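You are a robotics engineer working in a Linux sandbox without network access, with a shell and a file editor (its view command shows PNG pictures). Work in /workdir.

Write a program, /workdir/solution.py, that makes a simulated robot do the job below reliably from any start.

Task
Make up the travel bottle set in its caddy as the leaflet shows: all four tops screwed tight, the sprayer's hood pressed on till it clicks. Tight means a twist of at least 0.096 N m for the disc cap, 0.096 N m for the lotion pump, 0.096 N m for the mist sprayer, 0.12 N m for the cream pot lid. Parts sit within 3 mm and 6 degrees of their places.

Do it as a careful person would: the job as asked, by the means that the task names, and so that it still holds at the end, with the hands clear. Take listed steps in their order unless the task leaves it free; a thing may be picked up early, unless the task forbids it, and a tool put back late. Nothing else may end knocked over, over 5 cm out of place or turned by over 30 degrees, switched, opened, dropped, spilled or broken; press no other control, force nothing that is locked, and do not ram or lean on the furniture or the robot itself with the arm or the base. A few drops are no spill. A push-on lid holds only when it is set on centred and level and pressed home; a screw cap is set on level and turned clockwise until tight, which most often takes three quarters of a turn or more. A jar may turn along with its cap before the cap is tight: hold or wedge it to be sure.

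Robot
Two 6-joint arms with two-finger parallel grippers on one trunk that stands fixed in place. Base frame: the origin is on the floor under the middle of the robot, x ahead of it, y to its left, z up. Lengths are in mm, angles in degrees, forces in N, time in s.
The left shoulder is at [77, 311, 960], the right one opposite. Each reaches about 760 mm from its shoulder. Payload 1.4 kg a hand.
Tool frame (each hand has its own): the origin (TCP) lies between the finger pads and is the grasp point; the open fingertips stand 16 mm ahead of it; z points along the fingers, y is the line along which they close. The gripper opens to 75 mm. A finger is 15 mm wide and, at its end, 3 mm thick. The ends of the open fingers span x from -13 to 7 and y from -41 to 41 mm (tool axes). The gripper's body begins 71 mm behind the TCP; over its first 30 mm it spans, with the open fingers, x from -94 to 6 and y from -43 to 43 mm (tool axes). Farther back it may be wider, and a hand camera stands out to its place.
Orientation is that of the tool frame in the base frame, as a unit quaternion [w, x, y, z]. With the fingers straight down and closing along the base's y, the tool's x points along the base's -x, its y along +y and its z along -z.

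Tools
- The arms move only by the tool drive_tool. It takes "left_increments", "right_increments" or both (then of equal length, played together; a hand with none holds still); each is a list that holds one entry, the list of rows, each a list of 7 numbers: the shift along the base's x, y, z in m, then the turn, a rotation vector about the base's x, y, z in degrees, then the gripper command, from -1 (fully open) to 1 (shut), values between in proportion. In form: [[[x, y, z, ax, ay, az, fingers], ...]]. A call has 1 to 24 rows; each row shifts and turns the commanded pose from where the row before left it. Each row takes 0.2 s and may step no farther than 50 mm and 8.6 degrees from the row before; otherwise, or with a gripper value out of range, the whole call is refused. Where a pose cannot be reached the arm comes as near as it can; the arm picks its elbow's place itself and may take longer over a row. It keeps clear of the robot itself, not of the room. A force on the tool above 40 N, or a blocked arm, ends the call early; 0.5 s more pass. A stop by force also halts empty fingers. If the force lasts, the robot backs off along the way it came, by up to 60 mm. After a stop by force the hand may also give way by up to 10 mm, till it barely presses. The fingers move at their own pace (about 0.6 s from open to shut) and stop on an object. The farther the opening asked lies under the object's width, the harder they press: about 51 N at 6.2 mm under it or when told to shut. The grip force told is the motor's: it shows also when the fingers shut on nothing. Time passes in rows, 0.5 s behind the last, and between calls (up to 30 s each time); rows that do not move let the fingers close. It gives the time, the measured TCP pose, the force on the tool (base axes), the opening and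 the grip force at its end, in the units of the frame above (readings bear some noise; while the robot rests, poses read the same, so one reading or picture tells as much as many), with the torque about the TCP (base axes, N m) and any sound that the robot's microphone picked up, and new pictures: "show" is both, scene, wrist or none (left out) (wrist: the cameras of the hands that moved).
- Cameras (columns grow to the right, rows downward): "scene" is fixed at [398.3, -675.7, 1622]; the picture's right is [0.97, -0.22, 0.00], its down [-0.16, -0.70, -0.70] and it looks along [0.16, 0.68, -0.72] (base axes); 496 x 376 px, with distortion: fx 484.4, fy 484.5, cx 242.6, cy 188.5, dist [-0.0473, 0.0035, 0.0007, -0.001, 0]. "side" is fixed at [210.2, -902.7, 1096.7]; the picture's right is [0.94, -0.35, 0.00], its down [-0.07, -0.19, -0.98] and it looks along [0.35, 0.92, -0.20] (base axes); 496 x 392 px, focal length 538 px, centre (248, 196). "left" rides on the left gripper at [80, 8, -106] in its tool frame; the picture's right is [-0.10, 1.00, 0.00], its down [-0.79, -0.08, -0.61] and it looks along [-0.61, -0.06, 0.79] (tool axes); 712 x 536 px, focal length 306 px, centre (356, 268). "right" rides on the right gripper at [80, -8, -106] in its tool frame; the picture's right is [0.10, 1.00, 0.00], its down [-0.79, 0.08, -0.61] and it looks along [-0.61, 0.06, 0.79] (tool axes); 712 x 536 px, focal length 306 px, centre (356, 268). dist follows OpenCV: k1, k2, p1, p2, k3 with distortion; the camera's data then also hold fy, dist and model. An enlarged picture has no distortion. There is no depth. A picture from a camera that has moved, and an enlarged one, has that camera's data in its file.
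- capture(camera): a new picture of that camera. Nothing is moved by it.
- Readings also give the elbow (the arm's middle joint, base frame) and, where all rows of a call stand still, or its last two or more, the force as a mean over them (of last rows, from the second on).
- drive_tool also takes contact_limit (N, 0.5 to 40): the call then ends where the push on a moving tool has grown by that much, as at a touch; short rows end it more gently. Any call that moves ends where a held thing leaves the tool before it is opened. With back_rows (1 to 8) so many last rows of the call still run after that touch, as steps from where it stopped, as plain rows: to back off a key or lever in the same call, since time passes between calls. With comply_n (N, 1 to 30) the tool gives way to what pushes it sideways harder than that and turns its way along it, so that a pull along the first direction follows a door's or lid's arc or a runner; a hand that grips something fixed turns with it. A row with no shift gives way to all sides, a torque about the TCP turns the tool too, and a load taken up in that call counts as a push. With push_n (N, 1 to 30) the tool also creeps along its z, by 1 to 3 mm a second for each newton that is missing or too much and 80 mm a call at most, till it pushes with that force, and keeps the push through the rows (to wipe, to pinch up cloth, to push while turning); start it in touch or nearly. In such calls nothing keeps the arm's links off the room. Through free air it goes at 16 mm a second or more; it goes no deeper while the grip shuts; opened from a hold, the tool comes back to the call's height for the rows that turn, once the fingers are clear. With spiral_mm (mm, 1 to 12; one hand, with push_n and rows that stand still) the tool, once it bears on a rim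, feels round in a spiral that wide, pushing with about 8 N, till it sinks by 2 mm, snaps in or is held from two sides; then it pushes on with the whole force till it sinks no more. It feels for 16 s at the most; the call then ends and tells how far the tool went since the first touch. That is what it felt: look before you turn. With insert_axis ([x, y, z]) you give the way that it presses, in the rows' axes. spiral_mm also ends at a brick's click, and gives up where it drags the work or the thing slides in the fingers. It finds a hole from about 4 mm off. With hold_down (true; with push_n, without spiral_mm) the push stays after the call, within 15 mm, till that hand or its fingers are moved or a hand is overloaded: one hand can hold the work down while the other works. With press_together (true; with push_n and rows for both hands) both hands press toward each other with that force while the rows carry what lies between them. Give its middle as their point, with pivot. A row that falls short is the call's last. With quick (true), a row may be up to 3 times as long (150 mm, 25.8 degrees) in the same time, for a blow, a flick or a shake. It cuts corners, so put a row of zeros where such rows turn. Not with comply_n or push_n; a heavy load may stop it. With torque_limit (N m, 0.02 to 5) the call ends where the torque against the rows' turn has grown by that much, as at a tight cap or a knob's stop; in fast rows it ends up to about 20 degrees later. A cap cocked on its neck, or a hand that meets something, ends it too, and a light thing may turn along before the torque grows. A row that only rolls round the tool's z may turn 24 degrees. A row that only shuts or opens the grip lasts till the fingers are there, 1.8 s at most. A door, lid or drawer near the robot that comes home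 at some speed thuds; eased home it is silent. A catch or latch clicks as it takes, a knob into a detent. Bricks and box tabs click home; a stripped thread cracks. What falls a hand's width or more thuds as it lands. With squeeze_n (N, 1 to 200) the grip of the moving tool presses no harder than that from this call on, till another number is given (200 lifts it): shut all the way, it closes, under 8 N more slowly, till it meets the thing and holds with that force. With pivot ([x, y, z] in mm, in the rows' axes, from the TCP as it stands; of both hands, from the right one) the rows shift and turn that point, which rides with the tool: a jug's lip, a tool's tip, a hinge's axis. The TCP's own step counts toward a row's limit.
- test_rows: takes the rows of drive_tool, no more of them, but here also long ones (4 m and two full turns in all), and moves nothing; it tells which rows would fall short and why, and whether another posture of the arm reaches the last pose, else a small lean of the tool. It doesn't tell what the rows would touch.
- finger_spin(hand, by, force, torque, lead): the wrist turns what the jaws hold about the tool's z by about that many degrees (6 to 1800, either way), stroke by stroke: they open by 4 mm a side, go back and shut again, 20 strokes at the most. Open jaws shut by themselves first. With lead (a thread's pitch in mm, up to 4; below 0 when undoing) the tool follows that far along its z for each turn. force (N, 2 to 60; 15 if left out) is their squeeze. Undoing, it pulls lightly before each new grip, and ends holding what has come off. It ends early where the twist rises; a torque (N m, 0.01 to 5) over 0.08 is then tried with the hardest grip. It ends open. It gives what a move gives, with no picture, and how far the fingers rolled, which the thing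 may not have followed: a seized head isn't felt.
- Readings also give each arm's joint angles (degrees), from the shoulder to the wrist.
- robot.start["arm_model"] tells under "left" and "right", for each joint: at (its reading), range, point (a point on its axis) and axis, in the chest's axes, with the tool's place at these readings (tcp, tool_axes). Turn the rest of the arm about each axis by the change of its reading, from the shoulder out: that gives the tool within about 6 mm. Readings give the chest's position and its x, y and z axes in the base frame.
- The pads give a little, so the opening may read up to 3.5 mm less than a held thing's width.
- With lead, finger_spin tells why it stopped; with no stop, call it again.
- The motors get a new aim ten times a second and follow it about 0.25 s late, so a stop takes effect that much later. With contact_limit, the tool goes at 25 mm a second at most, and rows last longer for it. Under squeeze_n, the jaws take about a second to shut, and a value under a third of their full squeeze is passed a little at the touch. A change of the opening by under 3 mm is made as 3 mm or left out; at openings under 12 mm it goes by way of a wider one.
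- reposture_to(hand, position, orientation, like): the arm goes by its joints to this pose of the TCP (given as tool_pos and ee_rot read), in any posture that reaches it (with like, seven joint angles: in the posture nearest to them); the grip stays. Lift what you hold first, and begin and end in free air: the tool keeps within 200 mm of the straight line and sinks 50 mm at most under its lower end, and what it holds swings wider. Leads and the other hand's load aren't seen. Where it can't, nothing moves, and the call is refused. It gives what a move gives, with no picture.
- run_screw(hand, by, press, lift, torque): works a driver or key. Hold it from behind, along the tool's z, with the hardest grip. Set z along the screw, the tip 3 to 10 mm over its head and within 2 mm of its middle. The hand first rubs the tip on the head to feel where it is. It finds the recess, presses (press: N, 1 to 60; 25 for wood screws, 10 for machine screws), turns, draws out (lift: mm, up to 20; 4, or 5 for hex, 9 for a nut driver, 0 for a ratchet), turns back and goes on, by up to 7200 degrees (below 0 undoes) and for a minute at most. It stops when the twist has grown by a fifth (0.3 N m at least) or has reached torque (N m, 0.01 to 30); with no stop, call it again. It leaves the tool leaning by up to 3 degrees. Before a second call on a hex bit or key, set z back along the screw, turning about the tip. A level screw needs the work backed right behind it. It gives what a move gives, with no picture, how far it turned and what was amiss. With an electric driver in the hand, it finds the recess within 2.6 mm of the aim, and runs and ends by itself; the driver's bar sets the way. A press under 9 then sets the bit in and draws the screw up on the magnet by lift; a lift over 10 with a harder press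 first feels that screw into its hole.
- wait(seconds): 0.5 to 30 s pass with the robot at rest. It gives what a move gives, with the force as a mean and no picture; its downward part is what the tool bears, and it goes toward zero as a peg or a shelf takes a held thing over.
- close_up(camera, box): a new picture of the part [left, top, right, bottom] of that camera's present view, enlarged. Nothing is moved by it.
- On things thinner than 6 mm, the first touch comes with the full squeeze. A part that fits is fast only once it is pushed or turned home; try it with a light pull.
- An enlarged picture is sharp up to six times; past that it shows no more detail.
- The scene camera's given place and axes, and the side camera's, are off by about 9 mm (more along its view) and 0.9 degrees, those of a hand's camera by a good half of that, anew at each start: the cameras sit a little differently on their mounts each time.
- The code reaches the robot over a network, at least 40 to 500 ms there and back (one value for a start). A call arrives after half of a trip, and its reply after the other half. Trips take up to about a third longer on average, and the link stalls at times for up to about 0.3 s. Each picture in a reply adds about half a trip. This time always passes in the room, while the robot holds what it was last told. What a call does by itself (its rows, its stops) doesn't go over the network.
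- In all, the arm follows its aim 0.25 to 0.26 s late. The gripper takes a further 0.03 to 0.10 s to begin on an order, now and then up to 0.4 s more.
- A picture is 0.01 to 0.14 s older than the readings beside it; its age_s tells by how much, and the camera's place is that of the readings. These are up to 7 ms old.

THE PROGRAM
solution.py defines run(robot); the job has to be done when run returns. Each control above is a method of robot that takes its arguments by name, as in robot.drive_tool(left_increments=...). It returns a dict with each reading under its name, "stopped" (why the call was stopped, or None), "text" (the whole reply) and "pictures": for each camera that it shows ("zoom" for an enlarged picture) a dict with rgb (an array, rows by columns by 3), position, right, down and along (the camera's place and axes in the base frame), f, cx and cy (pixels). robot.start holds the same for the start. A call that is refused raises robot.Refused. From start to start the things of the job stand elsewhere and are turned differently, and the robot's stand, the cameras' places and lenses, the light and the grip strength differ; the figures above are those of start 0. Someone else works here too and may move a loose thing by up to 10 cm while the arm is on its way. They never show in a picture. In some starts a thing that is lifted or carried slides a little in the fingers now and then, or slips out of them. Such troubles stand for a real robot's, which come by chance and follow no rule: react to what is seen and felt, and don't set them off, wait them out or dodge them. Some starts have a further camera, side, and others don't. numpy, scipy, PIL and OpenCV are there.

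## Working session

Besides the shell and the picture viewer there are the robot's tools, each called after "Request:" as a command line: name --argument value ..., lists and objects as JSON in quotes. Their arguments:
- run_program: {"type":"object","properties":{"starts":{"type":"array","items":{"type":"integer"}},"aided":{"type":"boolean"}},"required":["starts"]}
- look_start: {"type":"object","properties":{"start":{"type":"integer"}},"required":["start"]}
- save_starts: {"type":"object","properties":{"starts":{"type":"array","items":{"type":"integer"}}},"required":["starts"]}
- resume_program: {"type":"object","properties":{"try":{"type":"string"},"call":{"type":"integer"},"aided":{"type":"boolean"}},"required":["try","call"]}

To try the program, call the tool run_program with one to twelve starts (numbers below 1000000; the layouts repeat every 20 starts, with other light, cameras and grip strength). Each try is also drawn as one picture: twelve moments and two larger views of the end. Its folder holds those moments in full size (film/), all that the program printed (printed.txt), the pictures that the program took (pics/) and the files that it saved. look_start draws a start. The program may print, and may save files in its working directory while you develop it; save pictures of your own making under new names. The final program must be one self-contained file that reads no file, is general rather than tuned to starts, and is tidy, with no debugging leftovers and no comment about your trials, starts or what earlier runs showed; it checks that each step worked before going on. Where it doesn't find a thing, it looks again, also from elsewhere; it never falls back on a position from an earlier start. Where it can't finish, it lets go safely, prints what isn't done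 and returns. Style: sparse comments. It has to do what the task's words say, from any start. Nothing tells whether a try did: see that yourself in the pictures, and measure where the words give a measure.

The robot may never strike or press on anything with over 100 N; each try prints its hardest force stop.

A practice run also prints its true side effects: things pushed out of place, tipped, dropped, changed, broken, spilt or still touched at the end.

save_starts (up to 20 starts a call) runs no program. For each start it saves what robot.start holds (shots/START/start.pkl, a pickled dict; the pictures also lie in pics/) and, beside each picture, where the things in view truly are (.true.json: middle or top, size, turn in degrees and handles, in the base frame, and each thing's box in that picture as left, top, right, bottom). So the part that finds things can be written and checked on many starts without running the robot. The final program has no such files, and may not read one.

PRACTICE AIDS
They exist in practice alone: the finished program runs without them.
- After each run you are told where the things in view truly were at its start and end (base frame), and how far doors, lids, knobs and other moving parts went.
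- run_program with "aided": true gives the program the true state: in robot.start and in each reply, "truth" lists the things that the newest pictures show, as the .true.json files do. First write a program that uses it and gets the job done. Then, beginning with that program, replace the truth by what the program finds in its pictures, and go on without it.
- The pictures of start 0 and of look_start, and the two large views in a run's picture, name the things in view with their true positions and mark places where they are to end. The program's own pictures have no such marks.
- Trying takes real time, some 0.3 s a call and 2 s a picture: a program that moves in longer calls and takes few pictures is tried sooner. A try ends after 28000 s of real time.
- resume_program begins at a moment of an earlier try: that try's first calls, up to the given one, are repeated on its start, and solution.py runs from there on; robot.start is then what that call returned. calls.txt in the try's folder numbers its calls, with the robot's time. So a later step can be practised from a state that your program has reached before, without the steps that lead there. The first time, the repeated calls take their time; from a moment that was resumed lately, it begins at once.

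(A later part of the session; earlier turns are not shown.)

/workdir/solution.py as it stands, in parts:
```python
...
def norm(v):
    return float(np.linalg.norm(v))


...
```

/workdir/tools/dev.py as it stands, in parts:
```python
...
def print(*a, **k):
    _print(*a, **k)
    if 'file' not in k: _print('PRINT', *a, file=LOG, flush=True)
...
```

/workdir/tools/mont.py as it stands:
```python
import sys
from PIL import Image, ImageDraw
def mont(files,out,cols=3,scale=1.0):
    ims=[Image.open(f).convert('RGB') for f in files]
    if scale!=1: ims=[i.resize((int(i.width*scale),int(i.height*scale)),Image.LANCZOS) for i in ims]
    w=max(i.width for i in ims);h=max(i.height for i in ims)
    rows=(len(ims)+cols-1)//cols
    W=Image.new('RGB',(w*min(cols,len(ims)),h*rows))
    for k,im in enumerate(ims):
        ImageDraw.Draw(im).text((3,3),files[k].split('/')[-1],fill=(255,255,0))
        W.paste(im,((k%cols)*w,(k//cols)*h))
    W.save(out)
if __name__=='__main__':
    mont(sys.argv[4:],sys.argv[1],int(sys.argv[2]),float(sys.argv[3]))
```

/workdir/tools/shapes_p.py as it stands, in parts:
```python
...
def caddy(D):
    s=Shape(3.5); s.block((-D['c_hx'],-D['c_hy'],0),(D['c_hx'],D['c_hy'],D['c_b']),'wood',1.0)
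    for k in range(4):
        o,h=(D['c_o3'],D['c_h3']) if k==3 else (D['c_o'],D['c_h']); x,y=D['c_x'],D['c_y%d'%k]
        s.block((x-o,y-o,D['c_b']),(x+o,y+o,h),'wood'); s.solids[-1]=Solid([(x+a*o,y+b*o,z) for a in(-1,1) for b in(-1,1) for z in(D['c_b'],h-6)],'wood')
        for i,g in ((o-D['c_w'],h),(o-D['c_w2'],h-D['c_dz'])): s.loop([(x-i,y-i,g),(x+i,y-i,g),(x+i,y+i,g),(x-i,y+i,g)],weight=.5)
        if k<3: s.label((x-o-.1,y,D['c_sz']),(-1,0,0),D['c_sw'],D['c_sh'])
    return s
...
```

```bash
cd /workdir && sed -n 1420,2082p solution.py
```

```text
                gone = edges < (0.8 if colour < -0.5 else 0.35)
            if gone and thing.known:
                thing.lose()
        _, _, support, hits = sum(totals.values(), np.zeros(4))
        return hits / (support + 50)

    def find_missing(self, views):
        for thing in self.things[1:]:
            if thing.local is None and (thing.name not in TUBED or self.block.known):
                if self.search(views, thing) and thing.name == 'pump':
                    self.find_nozzle(views)
        return self.review(views)

    def survey(self):
        """Finds all things that are not where they were last seen."""
        views = []
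        for lookouts in LOOKOUTS:
            for arm in sorted(self.arms, key=lambda arm: abs(arm.T[1, 3])):
                views += self.overview(arm, lookouts)
            self.review(views)
            self.find_missing(views)
            missing = [thing.name for thing in self.things if not thing.known]
            if not missing:
                return
        raise Trouble('not found: ' + ', '.join(missing))


# ---------------------------------------------------------------- taking, carrying and setting down

class Grip(NamedTuple):
    height: float  # of the pads' corner, over the thing's origin
    past: float  # how far that corner reaches past the thing's axis
    width: float
    opening: float
    squeeze: float


GRIPS = {'green': Grip(42, 8, 34, 58, 30), 'orange': Grip(42, 8, 34, 58, 30), 'blue': Grip(42, 8, 34, 58, 30),
         'pot': Grip(27, 8, 42, 62, 30), 'disc': Grip(4, 2, 25.5, 46, 20), 'lid': Grip(4, 2, 42, 58, 20),
         'pump': Grip(4, 0, 26, 53, 20), 'sprayer': Grip(4, 2, 26, 46, 20), 'hood': Grip(9, 2, 26, 46, 12)}
TILTS = (50, 56, 44, 62, 38, 70, 30, 76, 20, 53, 47)
HEADINGS = np.arange(-112, 113, 4)
LANDED = 2.8  # mm over its place, up to which a thing counts as down
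FLEX = 0.55  # mm by which the readings sink for each N that the hand bears


def downward(force):
    return np.array([0, 0, -force, 0, 0, 0.0])


class Spot(NamedTuple):
    """A place on a base. A thing has to come straight down to it by its depth, at a multiple of its step in yaw.

    With a drop, the thing is let go that high over the place, and may lean as it is let go.
    """
    base: Thing
    offset: np.ndarray
    depth: float
    step: float = 4
    drop: float = 0
    lean: float = 0

    def pose(self, yaw, height=0.0):
        return self.base.T @ upright(self.offset + height * UP, yaw)

    def hand(self, thing, local, yaw, height):
        """The pose of a hand that holds the thing, like this, over the place."""
        T = self.pose(yaw, height)
        return (T @ thing.shape.tipped(self.lean * local[1, :3]) if self.lean else T) @ inv(local)


class Handler(Mover):

    def watch(self, arm, *things, least=0.45):
        """Looks, and makes sure that the things are where they are taken to be."""
        view = self.look(arm, *things)
        for thing in things:
            if thing.support > 60 and thing.match < 0.65:
                shown, share = view.share(thing)
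                if share * (shown > 0.2) < (0.35 if thing.match < least else -0.6):
                    raise Trouble(f'the {thing.name} is not where it was')
        if view.match() < FAIR_MATCH:
            raise Trouble(f'the {arm.name} camera does not show what was expected')
        return view

    @staticmethod
    def squared(thing, heading):
        """The nearest heading from which the pads meet the thing's sides flat."""
        if 45 < lean_of(thing.T) < 135:
            return heading + wrap(np.degrees(np.arctan2(*thing.T[1::-1, 2])) - heading, 180)
        return heading + wrap(heading_of(thing.T) - heading, 90) * (thing.period == 90)

    def hold_pose(self, thing, heading, tilt):
        """Where a hand grips the thing. It takes a fallen one by the middle, so that it can tilt either way."""
        grip, heading = GRIPS[thing.name], self.squared(thing, heading)
        if lean_of(thing.T) < 45:
            return grip_pose(thing.place, heading, tilt, grip.height, grip.past)
        short = 23 - min(grip.width / 2, thing.shape.middle[2])
        return pose(apply(thing.T, thing.shape.middle), hand_turn(heading, tilt)) @ pose((0, 0, -short))

    @staticmethod
    def nozzle_gap(thing, T):
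        """By how much the fingers miss the pump's nozzle as they close; 4 mm are plenty."""
        if thing.name != 'pump':
            return 4
        fingers = np.vstack([solid.skin(2)[0] for solid in hand_solids(26)[:4:2]])
        return min(4, thing.shape.solids[-1].distance(apply(inv(thing.T) @ T, fingers)).min())

    def pick(self, arm, thing, tilt, spot):
        """The best heading from which to take the thing to the spot at this tilt: (ease, heading)."""
        headings = wrap(yaw_of(thing.T), 90) + np.array([-90, 0, 90]) if thing.period == 90 else HEADINGS[::2]
        best, opening = (-1.0, 0), GRIPS[thing.name].opening
        stops = [thing.T, shifted(thing.T, (thing.depth + 12) * UP)]
        if spot.step == 360:
            headings, stops = HEADINGS, stops + [spot.pose(0), spot.pose(0, spot.depth + 12)]
        poses = [self.hold_pose(thing, heading, tilt) for heading in headings]
        eases = [self.ease(arm, [stop @ inv(thing.T) @ T for stop in stops], opening) for T in poses]
        for ease, heading, T in sorted(zip(eases, headings, poses), key=lambda r: abs(r[1]) / 100 - r[0]):
            if ease > best[0] + 1 and self.nozzle_gap(thing, T) > 3:
                best = max(best, (min(ease, self.access(arm, T, opening)[0]), heading), key=first)
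        return best

    def landing(self, arm, thing, local, spot):
        """The best yaw for the thing, held like this, at the spot: (ease, yaw). Tops get room to turn clockwise."""
        opening, best, was = GRIPS[thing.name].opening, (-1.0, 0), (thing.local, thing.parent)
        thing.parent = None
        for yaw in np.arange(0, 360, spot.step):
            T = spot.hand(thing, local, yaw, spot.drop)
            thing.local = T @ local
            if abs(heading_of(T)) < 115 and T[2, 2] < 0 and T[2, 0] < 0.75:
                ease = self.ease(arm, [T, shifted(T, (max(spot.depth - spot.drop, 0) + 12) * UP)], opening)
                bonus = 0.01 * heading_of(T) if spot.base in self.things[3:] else -0.01 * abs(heading_of(T))
                if abs(spot.lean) > 45:  # lying with its top toward the robot, it is easiest to stand up
                    bonus = 5 - 5 * thing.T[0, 2]
                if ease >= 0 and min(ease, 8) + bonus > best[0]:
                    ease = min(ease, self.access(arm, T, opening)[0])
                    if ease >= 0:
                        best = max(best, (max(0, min(ease, 8) + bonus), yaw), key=first)
        thing.local, thing.parent = was
        return best

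    def plan(self, thing, spot):
        """The arm, heading and tilt with which the thing can be taken to the spot, or None."""
        best = (-9, None)
        for tilt, arm in product(TILTS, self.arms):
            cost = abs(tilt - TILTS[0]) / 8
            ease, heading = self.pick(arm, thing, tilt, spot) if 8 - cost > best[0] else (-1, 0)
            if ease >= 0:
                ease = min(ease, self.landing(arm, thing, inv(self.hold_pose(thing, heading, tilt)) @ thing.T, spot)[0])
            if ease >= 0:
                best = max(best, (min(ease, 8) - cost, (arm, heading, tilt)), key=first)
        return best[1]

    def free_spots(self, thing):
        """Spots on the front of the board with nothing near, the most open first."""
        others = np.vstack([apply(inv(self.board.T) @ t.T, t.shape.spots) for t in self.things[1:]
                            if t.known and thing not in t.line()])
        places = grid(range(-110, 1, 25), range(-200, 201, 25), (0,))
        room = np.array([np.linalg.norm(others[:, :2] - place[:2], axis=1).min() for place in places])
        merit = np.minimum(room, 75) - 0.1 * np.linalg.norm(places - (-70, 25, 0), axis=1)
        return [Spot(self.board, places[k], 0, 15) for k in np.argsort(-merit) if room[k] > 45][:14]

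    def relay(self, thing, spot):
        """A free spot from which the thing can be taken to the spot, and the plan for getting it there."""
        for stop in self.free_spots(thing) if thing.name not in TUBED else ():
            was = thing.local, thing.parent
            thing.local, thing.parent = stop.pose(0), None
            onward = self.plan(thing, spot)
            thing.local, thing.parent = was
            plan = onward and self.plan(thing, stop)
            if plan:
                return stop, plan
        raise Trouble(f'no way to bring the {thing.name} to its place')

    def approach(self, arm, thing, heading, tilt):
        """Brings the open fingers round the thing, looking at it on the way."""
        opening = GRIPS[thing.name].opening

        def stand():
            ease, T = self.access(arm, self.hold_pose(thing, heading, tilt), opening)
            if ease < -3:
                raise Trouble(f'no room to grip the {thing.name}')
            return T
        self.make_way(arm)
        arm.fingers(opening)
        above = self.raised(arm, stand(), thing.shape.corners[:, 2].max() + 10)
        self.travel(arm, above, straight=False)
        self.watch(arm, *thing.line()[::-1], least=0.45 if thing.parent else 0.6)
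        if norm(gap(stand(), arm.T)) > 12:
            self.travel(arm, stand())
            self.watch(arm, thing)
        arm.glide(between(arm.T, self.hold_pose(thing, heading, tilt), 10, 3))
        self.watch(arm, thing)

    def close_on(self, arm, thing, heading, tilt, squeeze):
        """Shuts the fingers on the thing, anew if the hand has strayed meanwhile."""
        for tolerance in (4, 4, 5, 6):
            goal = self.hold_pose(thing, heading, tilt)
            arm.settle(goal)
            arm.fingers(0, squeeze)
            if not self.grips(arm, thing):
                raise Trouble(f'the fingers did not close on the {thing.name}')
            if arm.T[2, 3] > goal[2, 3] + 3:
                arm.follow([goal])  # the thing may have come up with the hand
            if norm(gap(arm.T, goal)[:3]) < tolerance:
                return
            self.open(arm, thing)
            self.watch(arm, thing)
        raise Trouble(f'the hand does not get to the {thing.name}')

    @staticmethod
    def grips(arm, thing):
        return -4 < arm.opening - GRIPS[thing.name].width < 0.7

    @staticmethod
    def open(arm, thing):
        arm.relax()
        arm.fingers(GRIPS[thing.name].opening)
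        arm.held = None

    def take(self, thing, arm, heading, tilt):
        """Grips the thing and lifts it free. The pads centre it and square it up."""
        self.approach(arm, thing, heading, tilt)
        self.close_on(arm, thing, heading, tilt, GRIPS[thing.name].squeeze)
        if thing.parent is self.block:
            self.holes[thing] = Spot(self.block, thing.local[:3, 3], TUBE)
        local = inv(arm.T) @ thing.T
        axis = unit(local[:3, 2] * (1, 0, 1))
        level = np.c_[np.cross((0, 1, 0), axis), (0, 1, 0), axis]
        yaw = yaw_of(level.T @ local[:3, :3])
        yaw -= wrap(yaw, 90) * (thing.period == 90)
        thing.seat(arm, pose(local[:3, 3] * (1, 0, 1), level @ rot(UP * yaw)), GRIPPED)
        arm.held = thing
        arm.glide(between(arm.T, shifted(arm.T, (thing.depth + 12) * UP), 8))

    def check_hold(self, arm, *things, least=2.5, bumped=False):
        """Looks at the things and at what the hand holds. Gives whether that has slid in the fingers.

        A picture hardly tells a lean from a shift along the view, so a lean is believed more
        readily where the thing has also sunk in the fingers or has met something.
        """
        thing = arm.held
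        if not self.grips(arm, thing):
            raise Trouble(f'the {thing.name} has slipped out of the fingers')
        view = self.watch(arm, *things)
        if thing.match > 0.8 and norm(thing.stray(thing.shape.middle)) < min(least, 2):
            return False
        to_beat = max(thing.match - 0.08 if thing.match > 0.8 else thing.match + 0.08, 0.6)
        held, best = view.state(), (to_beat, thing.rest)
        for slack, turn in ((SHIFTED, 0), (SLIPPED, 0), (SLIPPED, 18), (SLIPPED, -18)):
            if not turn or best[0] < 0.8:
                thing.slack, thing.local = slack, turn_about(np.zeros(3), (0, turn, 0)) @ thing.rest
                view.snap(thing, 1.3)
                view.fit(arm.T, ())
                bonus = 0 if slack is SHIFTED else 0.02 if bumped or thing.stray()[2] < -1.5 else -0.15
                if thing.support > 40:
                    best = max(best, (thing.match + bonus, thing.local), key=first)
                view.restore(held)
        thing.slack, thing.local = GRIPPED, best[1]
        if norm(thing.stray(thing.shape.middle)) < least:
            view.restore(held)
            return False
        thing.seat(arm, thing.local, GRIPPED)
        return True

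    def sink(self, arm, goal, lowest=-9):
        """Lowers the hand through goal(height) till it bears some 3 N, and eases off. Gives the height reached."""
        def height():
            return arm.T[2, 3] - goal(0)[2, 3]
        aim, push = height(), 0
        while push < 3 and height() > lowest:
            before = height()
            if push or before - aim > 4:
                aim, push = before, max(push + 1.5, 2)
            else:
                aim -= 4
            if arm.follow([goal(aim)], [downward(push)]):
                return height()
            if push and before - height() > 2.5:
                aim, push = height(), 0
        reached = height() + FLEX * push
        arm.relax()
        return reached

    def deliver(self, arm, spot):
        """Lowers the held thing onto the spot. Gives False where it cannot get there as it is held."""
        thing = arm.held
        bases = [t for t in spot.base.line()[::-1] if t is not self.board]
        aims = [0, 0, 2, -2, 3.5, -3.5]  # a camera is least sure along its view, so later tries differ along it

        def goal(height):
            T = spot.hand(thing, thing.local, yaw, height)
            return shifted(T, aims[0] * ahead(T))

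        def stays_at(height):
            if norm(gap(goal(height), arm.T)) > 15:
                self.travel(arm, goal(height))
            else:
                arm.settle(goal(height), tries=2)
            return not self.check_hold(arm, *bases, bumped=attempt > 0)

        def lower():
            """Gives the height at which the thing has stuck, or about 0."""
            if thing.name in TUBED:
                arm.follow(between(arm.T, goal(spot.depth - 18), 4))
                if arm.T[2, 3] > goal(spot.depth - 9)[2, 3]:
                    return spot.depth
                arm.glide(between(arm.T, goal(max(spot.drop, 22)), 6))
                if not spot.drop and self.check_hold(arm, *bases, least=5):
                    return 22
                arm.settle(goal(max(spot.drop, 18)))
< truncated lines 312-343 >
...step in (thing.period, 4) if step]
        spots = [*stops, *self.free_spots(thing)]
        leans = (0, 7, -7) if thing.shape.middle[2] > 30 else (0, 7, -7, 14, -14, 21, -21)
        ways = product(leans + (90, -90, 104, -104, 118, -118), spots)
        return spots + [spot._replace(drop=4, lean=lean) for lean, spot in ways]

    def set_down(self, arm, *stops):
        """Puts the held thing on the board, or in its hole in the block, to be gripped anew."""
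        thing = arm.held
        spot = next((spot for spot in self.ways_down(thing, *stops) if self.deliver(arm, spot)), None)
        if spot is None:
            raise Trouble(f'no place to set the {thing.name} down')
        self.open(arm, thing)
        if thing.name in TUBED:
            thing.put(upright(spot.pose(0)[:3, 3], yaw_of(thing.T)), self.block, STANDING, TUBE)
        else:
            turn = unit(np.cross(thing.T[:3, 2], UP)) * wrap(lean_of(thing.T), 90)
            thing.put(thing.shape.lowered(turn_about(thing.place, turn) @ thing.T, self.board.place[2]))
        self.withdraw(arm)
        self.dropped |= spot.lean != 0
        if self.dropped:
            thing.axis = thing.T[:3, 2]
            thing.lose()
            self.survey()
        else:
            self.watch(arm, thing)

    def righting(self, arm, thing):
        """The grip with which the arm can best put a fallen thing down, and what that lacks of standing it up."""
        headings, grips = {round(self.squared(thing, heading)) for heading in HEADINGS[::7]}, []
        for heading, tilt in product(headings, range(-40, 57, 6)):
            T = self.hold_pose(thing, heading, tilt)
            if self.access(arm, T, GRIPS[thing.name].opening)[0] > 1:
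                grips.append((inv(T) @ thing.T, (arm, heading, tilt)))
        for spot in self.ways_down(thing) if grips else ():
            ease, grip = max(((self.landing(arm, thing, local, spot)[0], grip) for local, grip in grips), key=first)
            if ease > 2:
                return abs(spot.lean) - ease, grip
        return np.inf, None

    def stand_up(self, thing):
        """Stands a thing that has fallen over on its foot again, by a quarter turn at a time."""
        for _ in range(5):
            if thing.parent or lean_of(thing.T) < 45:
                return
            _, grip = min((self.righting(arm, thing) for arm in self.arms), key=first)
            if not grip:
                break
            self.take(thing, *grip)
            self.check_hold(grip[0], least=0)
            self.set_down(grip[0])
        raise Trouble(f'the {thing.name} has fallen over and could not be stood up')

    def bring(self, thing, spot):
        """Takes the thing, unless a hand has it, and lowers it onto the spot. Gives the arm, which still holds it."""
        for _ in range(6):
            self.stand_up(thing)
            arm, stop = thing.parent, spot
            if arm not in self.arms:
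                plan = self.plan(thing, spot)
                if not plan:
                    stop, plan = self.relay(thing, spot)
                arm = plan[0]
                self.take(thing, *plan)
                self.check_hold(arm, least=0)
            if stop is spot and self.deliver(arm, spot):
                thing.depth = spot.depth
                return arm
            self.set_down(arm, *[stop] * (stop is not spot))
        raise Trouble(f'the {thing.name} could not be brought to its place')

    def retreat(self, arm):
        """Gets the hand, with what it still holds, up and out from among the things."""
        if arm.held and not self.grips(arm, arm.held):
            arm.held.lose()
            arm.held, self.dropped = None, True
        arm.relax()
        if arm.held:
            lifts = [shifted(arm.T, lift * UP) for lift in range(0, 81, 10)]
            arm.glide(between(arm.T, next((T for T in lifts if self.clearance(arm, T) > 8), lifts[-1]), 8))
        elif self.clearance(arm, arm.T) < 15:
            if arm.grip == 0 and arm.opening > 5:
                arm.fingers(arm.opening + 18)
            self.withdraw(arm)
        self.travel(arm, self.raised(arm, arm.T, 130), straight=False)


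# ---------------------------------------------------------------- the job

class Thread(NamedTuple):
    flask: str
    start: float  # the top's height on the flask when it is set on
    depth: float
    tilt: float  # of the hand that turns it
    tight: float  # N m


THREADS = {'disc': Thread('green', 82.8, 6, 50, 0.096), 'pump': Thread('orange', 82.8, 6 + TUBE, 62, 0.096),
           'sprayer': Thread('blue', 82.8, 6 + TUBE, 50, 0.096), 'lid': Thread('pot', 46.8, 4.5, 50, 0.12)}
PITCH, THREAD_LENGTH = 3.0, 6.0
HOOD_SET, HOOD_HOME = 18.4, 17.4  # heights on the sprayer
STEPS = ('green', 'orange', 'blue', 'pot', 'disc', 'pump', 'sprayer', 'hood', 'lid')


class Job(Handler):

    def __init__(self, robot):
        super().__init__(robot)
        self.holes = {}

    def seat(self, thing):
        """Puts a bottle or the pot into its pocket."""
        y, _, top = POCKETS[thing.name]
        if thing.parent is not self.caddy:
            spot = Spot(self.caddy, np.array([0, y, CADDY_FLOOR]), top - CADDY_FLOOR, 90)
            arm = self.bring(thing, spot)
            self.open(arm, thing)
            thing.seat(self.caddy, upright(spot.offset), SEATED)
            self.withdraw(arm)
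            self.watch(arm, self.caddy, thing)

    def swing(self, top):
        """The arm, the tilt and the run of headings that give the longest stroke, down to the thread's end."""
        thread, was, best = THREADS[top.name], top.local, (0, None)
        top.local = upright((thread.start - THREAD_LENGTH) * UP, yaw_of(was))
        for tilt, arm in product(TILTS[:6], self.arms):
            run = []
            for heading in HEADINGS:
                clear = self.ease(arm, [self.hold_pose(top, heading, tilt)], GRIPS[top.name].opening) > 2
                run = run + [heading] if clear else []
                best = max(best, (4 * len(run) - 2 * abs(tilt - thread.tilt), (arm, tilt, run)), key=first)
        top.local = was
        if best[0] < 8:
            raise Trouble(f'no room to turn the {top.name}')
        return best[1]

    def stroke(self, arm, top, readings):
        """Turns the held top clockwise as far as the hand has room. Gives the angle, and whether it is tight.

        The twist is read against the usual reading of earlier strokes. It climbs steeply at the
        thread's end, and stays level above the least twist where the caddy turns along.
        """
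        start, axis, least = arm.T, top.parent.place, THREADS[top.name].tight
        turned, twists, tight = 0, [0, 0], False

        def goal(angle):
            return shifted(turn_about(axis, -angle * UP) @ start, -PITCH * angle / 360 * UP)

        def ease(angle):
            return self.ease(arm, [goal(angle)], GRIPS[top.name].opening)
        cramped = np.clip(ease(0) - 2, -3, 0)
        while not tight and self.grips(arm, top):
            steps = [1.5] if max(twists[-2:]) > 0.06 else [3] if len(twists) < 4 else [3, 6, 9, 12]
            angles = list(takewhile(lambda angle: ease(angle) >= cramped, np.add(turned, steps)))
            if not angles:
                break
            turned, path = angles[-1], [goal(angle) for angle in angles[::-2][::-1]]
            if arm.follow(path, [downward(2)] * len(path)):
                raise Trouble(f'the {arm.name} arm was stopped while turning the {top.name}')
            twists.append(arm.twist - np.median(readings))
            if twists[-1] < 0.06:
                readings.append(arm.twist)
            lasting = min(twists[-16:]) > 0.06 and np.median(twists[-16:]) > least + 0.02
            tight = lasting or twists[-2] > least + 0.02 and twists[-1] > least + 0.09
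        self.open(arm, top)
        top.seat(top.parent, nudged(top.local, (0, 0, -PITCH * turned / 360, 0, 0, -turned)), THREADED)
        return turned, tight

    @staticmethod
    def circle(arm, top, goal):
        """Swings the open fingers round the top to the goal."""
        angle = heading_of(arm.T) - heading_of(goal)
        arm.glide([turn_about(top.place, a * UP) @ goal for a in np.linspace(angle, 0, 2 + int(abs(angle) / 5))[1:]])

    def gauge(self, arm, top):
        """Looks how the top stands on its thread. Gives its height."""
        view = self.watch(arm, self.caddy, top)
        if top.name == 'pump':
            self.find_nozzle([view], 54)
        top.rest = upright(top.local[2, 3] * UP, yaw_of(top.local))
        return top.local[2, 3]

    def regrip(self, top, arm, tilt, run):
        """Grips the top as early in the swing as a nozzle lets it."""
        def free(heading):
            return min(2.5, self.nozzle_gap(top, self.hold_pose(top, heading, tilt)))
        for _ in range(3):
            roomy = [heading for heading in run[:0:-1] if arm.room(self.hold_pose(top, heading, tilt)) > 7]
            heading = max(roomy or run[:0:-1], key=free)
            self.circle(arm, top, self.hold_pose(top, heading, tilt))
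            self.gauge(arm, top)
            if free(heading) > 1:
                return self.close_on(arm, top, heading, tilt, 40)
        raise Trouble(f'no grip on the {top.name}')

    def set_on(self, top):
        """Sets a top on its flask and gives it the first stroke."""
        thread = THREADS[top.name]
        flask = self.named[thread.flask]
        spot = Spot(flask, thread.start * UP, thread.depth)
        facing = spot._replace(step=360)  # the thread has whole turns, so a nozzle ends up as it is set on
        if top.name == 'pump' and (top.parent in self.arms or self.plan(top, facing)):
            spot = facing
        arm = self.bring(top, spot)
        top.seat(flask, upright(thread.start * UP, yaw_of(inv(flask.T) @ top.T)), THREADED)
        arm.held, start = None, arm.T
        self.stroke(arm, top, [0.04] * 3)
        self.circle(arm, top, start)
        self.withdraw(arm)
        self.watch(arm, *top.line()[::-1])

    def screw(self, top):
        """Screws a top on, till it is tight and has sunk by the thread's length."""
        thread, readings, total, stops = THREADS[top.name], [0.04] * 3, 0, 0
        if top.parent is not self.named[thread.flask]:
            self.set_on(top)
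        arm, tilt, run = self.swing(top)
        middle = run[len(run) // 2]
        self.approach(arm, top, middle, tilt)
        while stops < 3 and total < 1100:
            self.regrip(top, arm, tilt, run)
            turned, tight = self.stroke(arm, top, readings)
            total, stops = total + max(turned, 20), (stops + 1) * tight
            if not turned or tight and self.gauge(arm, top) < thread.start - THREAD_LENGTH + 0.6:
                break
        self.circle(arm, top, self.hold_pose(top, middle, tilt))
        self.withdraw(arm)
        self.watch(arm, *top.line()[::-1])
        if not stops or top.local[2, 3] > thread.start - 1.5:
            raise Trouble(f'the {top.name} does not screw down')

    def cover(self, hood):
        """Sets the hood on the sprayer and presses it home."""
        sprayer = self.named['sprayer']
        if hood.parent is not sprayer:
            arm = self.bring(hood, Spot(sprayer, HOOD_SET * UP, 36.2 - HOOD_SET))
            self.open(arm, hood)
            hood.seat(sprayer, upright(HOOD_SET * UP), PERCHED)
            self.withdraw(arm)
            self.watch(arm, self.caddy, hood)
        self.press(hood)

    def press(self, hood):
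        """Presses on the middle of the hood with the shut fingertips, harder each time, till it clicks."""
        def goal(height, heading, tilt):
            return grip_pose(hood.place, heading, tilt, hood.shape.corners[:, 2].max() + height, 0)

        def merit(arm, heading, tilt):
            ease = self.ease(arm, [goal(height, heading, tilt) for height in (4, 20)], 0)
            return min(ease, 4) - tilt / 3 - abs(heading - bearing(arm, hood.T)) / 5 - 100 * (ease < 1)
        arm, *stance = best = max(product(self.arms, HEADINGS, range(30, 71, 4)), key=lambda choice: merit(*choice))
        if merit(*best) < -99:
            raise Trouble('the hood is out of reach')
        self.make_way(arm)
        arm.fingers(0, 20)
        push = np.r_[0.08 * ahead(goal(0, *stance)) - UP, 0, 0, 0]
        for force in (19, 21, 23):
            self.travel(arm, goal(14, *stance))
            self.watch(arm, self.caddy, hood)
            arm.settle(goal(4, *stance))
            reached = self.sink(arm, lambda height: goal(height, *stance))
            if reached < -3.5:
                raise Trouble('the fingers do not feel the hood')
            touch = goal(reached - 0.5, *stance)
            forces = [*np.linspace(0, force, 10)[1:], *[force] * 4, *np.linspace(force, 0, 6)[1:]]
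            arm.follow([touch] * len(forces), [f * push for f in forces])
            clicked = 'snap' in arm.heard or 'click' in arm.heard
            arm.glide(between(arm.T, goal(14, *stance), 8))
            if clicked:
                hood.seat(hood.parent, upright(HOOD_HOME * UP), PERCHED)
                self.withdraw(arm)
                self.watch(arm, self.caddy, hood)
                return
        raise Trouble('the hood does not click')

    def undone(self):
        return [name for name in STEPS if not self.named[name].done]

    def work(self):
        """Does the steps in their order. It looks everything over at the start, after a trouble and at the end."""
        self.calibrate()
        troubles = []
        for _ in range(20):
            try:
                for arm in self.arms:
                    self.retreat(arm)
                self.survey()
                if not self.undone():
                    return
                for name in self.undone():
                    step = self.seat if name in POCKETS else self.screw if name in THREADS else self.cover
                    step(self.named[name])
                    self.named[name].done = True
            except Trouble as trouble:
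                troubles.append(self.undone())
                repeats = troubles.count(self.undone())
                if repeats > 5:
                    raise
                for arm in self.arms:
                    arm.doubt(0.1 * repeats)

    def stand_down(self):
        """Sets down whatever a hand holds, and takes the hands away."""
        for arm in self.arms if self.board.known else ():
            try:
                self.retreat(arm)
                if arm.held:
                    self.set_down(arm)
                self.park(arm)
            except Trouble as trouble:
                print(f'The {arm.name} hand is not clear: {trouble}.')


def run(robot):
    job = Job(robot)
    try:
        job.work()
    except (Trouble, robot.Refused) as trouble:
        print(f'Stopped: {trouble}.')
    job.stand_down()
    print('Not done: ' + ', '.join(job.undone()) + '.' if job.undone() else 'The set is made up.')
```

```bash
cd /workdir && cat > /tmp/m038.py <<'E'
import numpy as np
# start: caddy(x,y,yaw), green, orange, blue, pot (x,y,yaw) from the true end places
D={310:[(656,112,-91),(658,209,-91),(657,144,-94),(655,80,-92),(654,14,-93)],
311:[(654,112,-92),(658,208,-92),(656,144,-92),(654,80,-92),(651,14,-94)],
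312:[(655,110,-92),(659,206,-91),(657,142,-94),(654,78,-92),(652,12,-94)],
313:[(648,116,-95),(655,211,-94),(650,147,-96),(645,84,-94),(640,18,-97)],
314:[(654,114,-91),(655,210,-91),(654,146,-93),(654,82,-91),(652,16,-93)],
315:[(656,112,-92),(658,208,-93),(657,144,-92),(655,79,-92),(653,14,-93)],
317:[(654,112,-92),(658,208,-92),(655,144,-94),(654,79,-92),(651,14,-94)]}
for s,(c,*parts) in D.items():
    a=np.radians(c[2]+90); R=np.array([[np.cos(a),-np.sin(a)],[np.sin(a),np.cos(a)]])
    e=[np.linalg.norm(np.array(p[:2])-c[:2]-R@(0,y)) for p,y in zip(parts,(96,32,-32,-98))]
    print(s,'off pocket mm',np.round(e,1),'deg',[p[2]-c[2] for p in parts],'caddy drift %.0f mm %d deg'%(np.hypot(c[0]-655,c[1]-110),c[2]+90))
E
python /tmp/m038.py; python tools/mont.py /tmp/ends038.png 5 0.6 runs/038_start31*/film/11_*.png; cmp solution.py /tmp/sol_v13.py && echo same
```

```text
310 off pocket mm [1.1 0.4 0.4 0.3] deg [0, -3, -1, -2] caddy drift 2 mm -1 deg
311 off pocket mm [0.7 0.9 1.1 0.4] deg [0, 0, 0, -2] caddy drift 2 mm -2 deg
312 off pocket mm [0.7 0.9 0.1 0.4] deg [1, -2, 0, -2] caddy drift 0 mm -2 deg
313 off pocket mm [1.5 1.2 0.2 0.7] deg [1, -1, 1, -2] caddy drift 9 mm -5 deg
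314 off pocket mm [0.7 0.6 0.6 0.3] deg [0, -2, 0, -2] caddy drift 4 mm -1 deg
315 off pocket mm [1.4 0.1 1.  0.4] deg [-1, 0, 0, -1] caddy drift 2 mm -2 deg
317 off pocket mm [0.7 0.1 1.5 0.4] deg [0, -2, 0, -2] caddy drift 2 mm -2 deg
same
```

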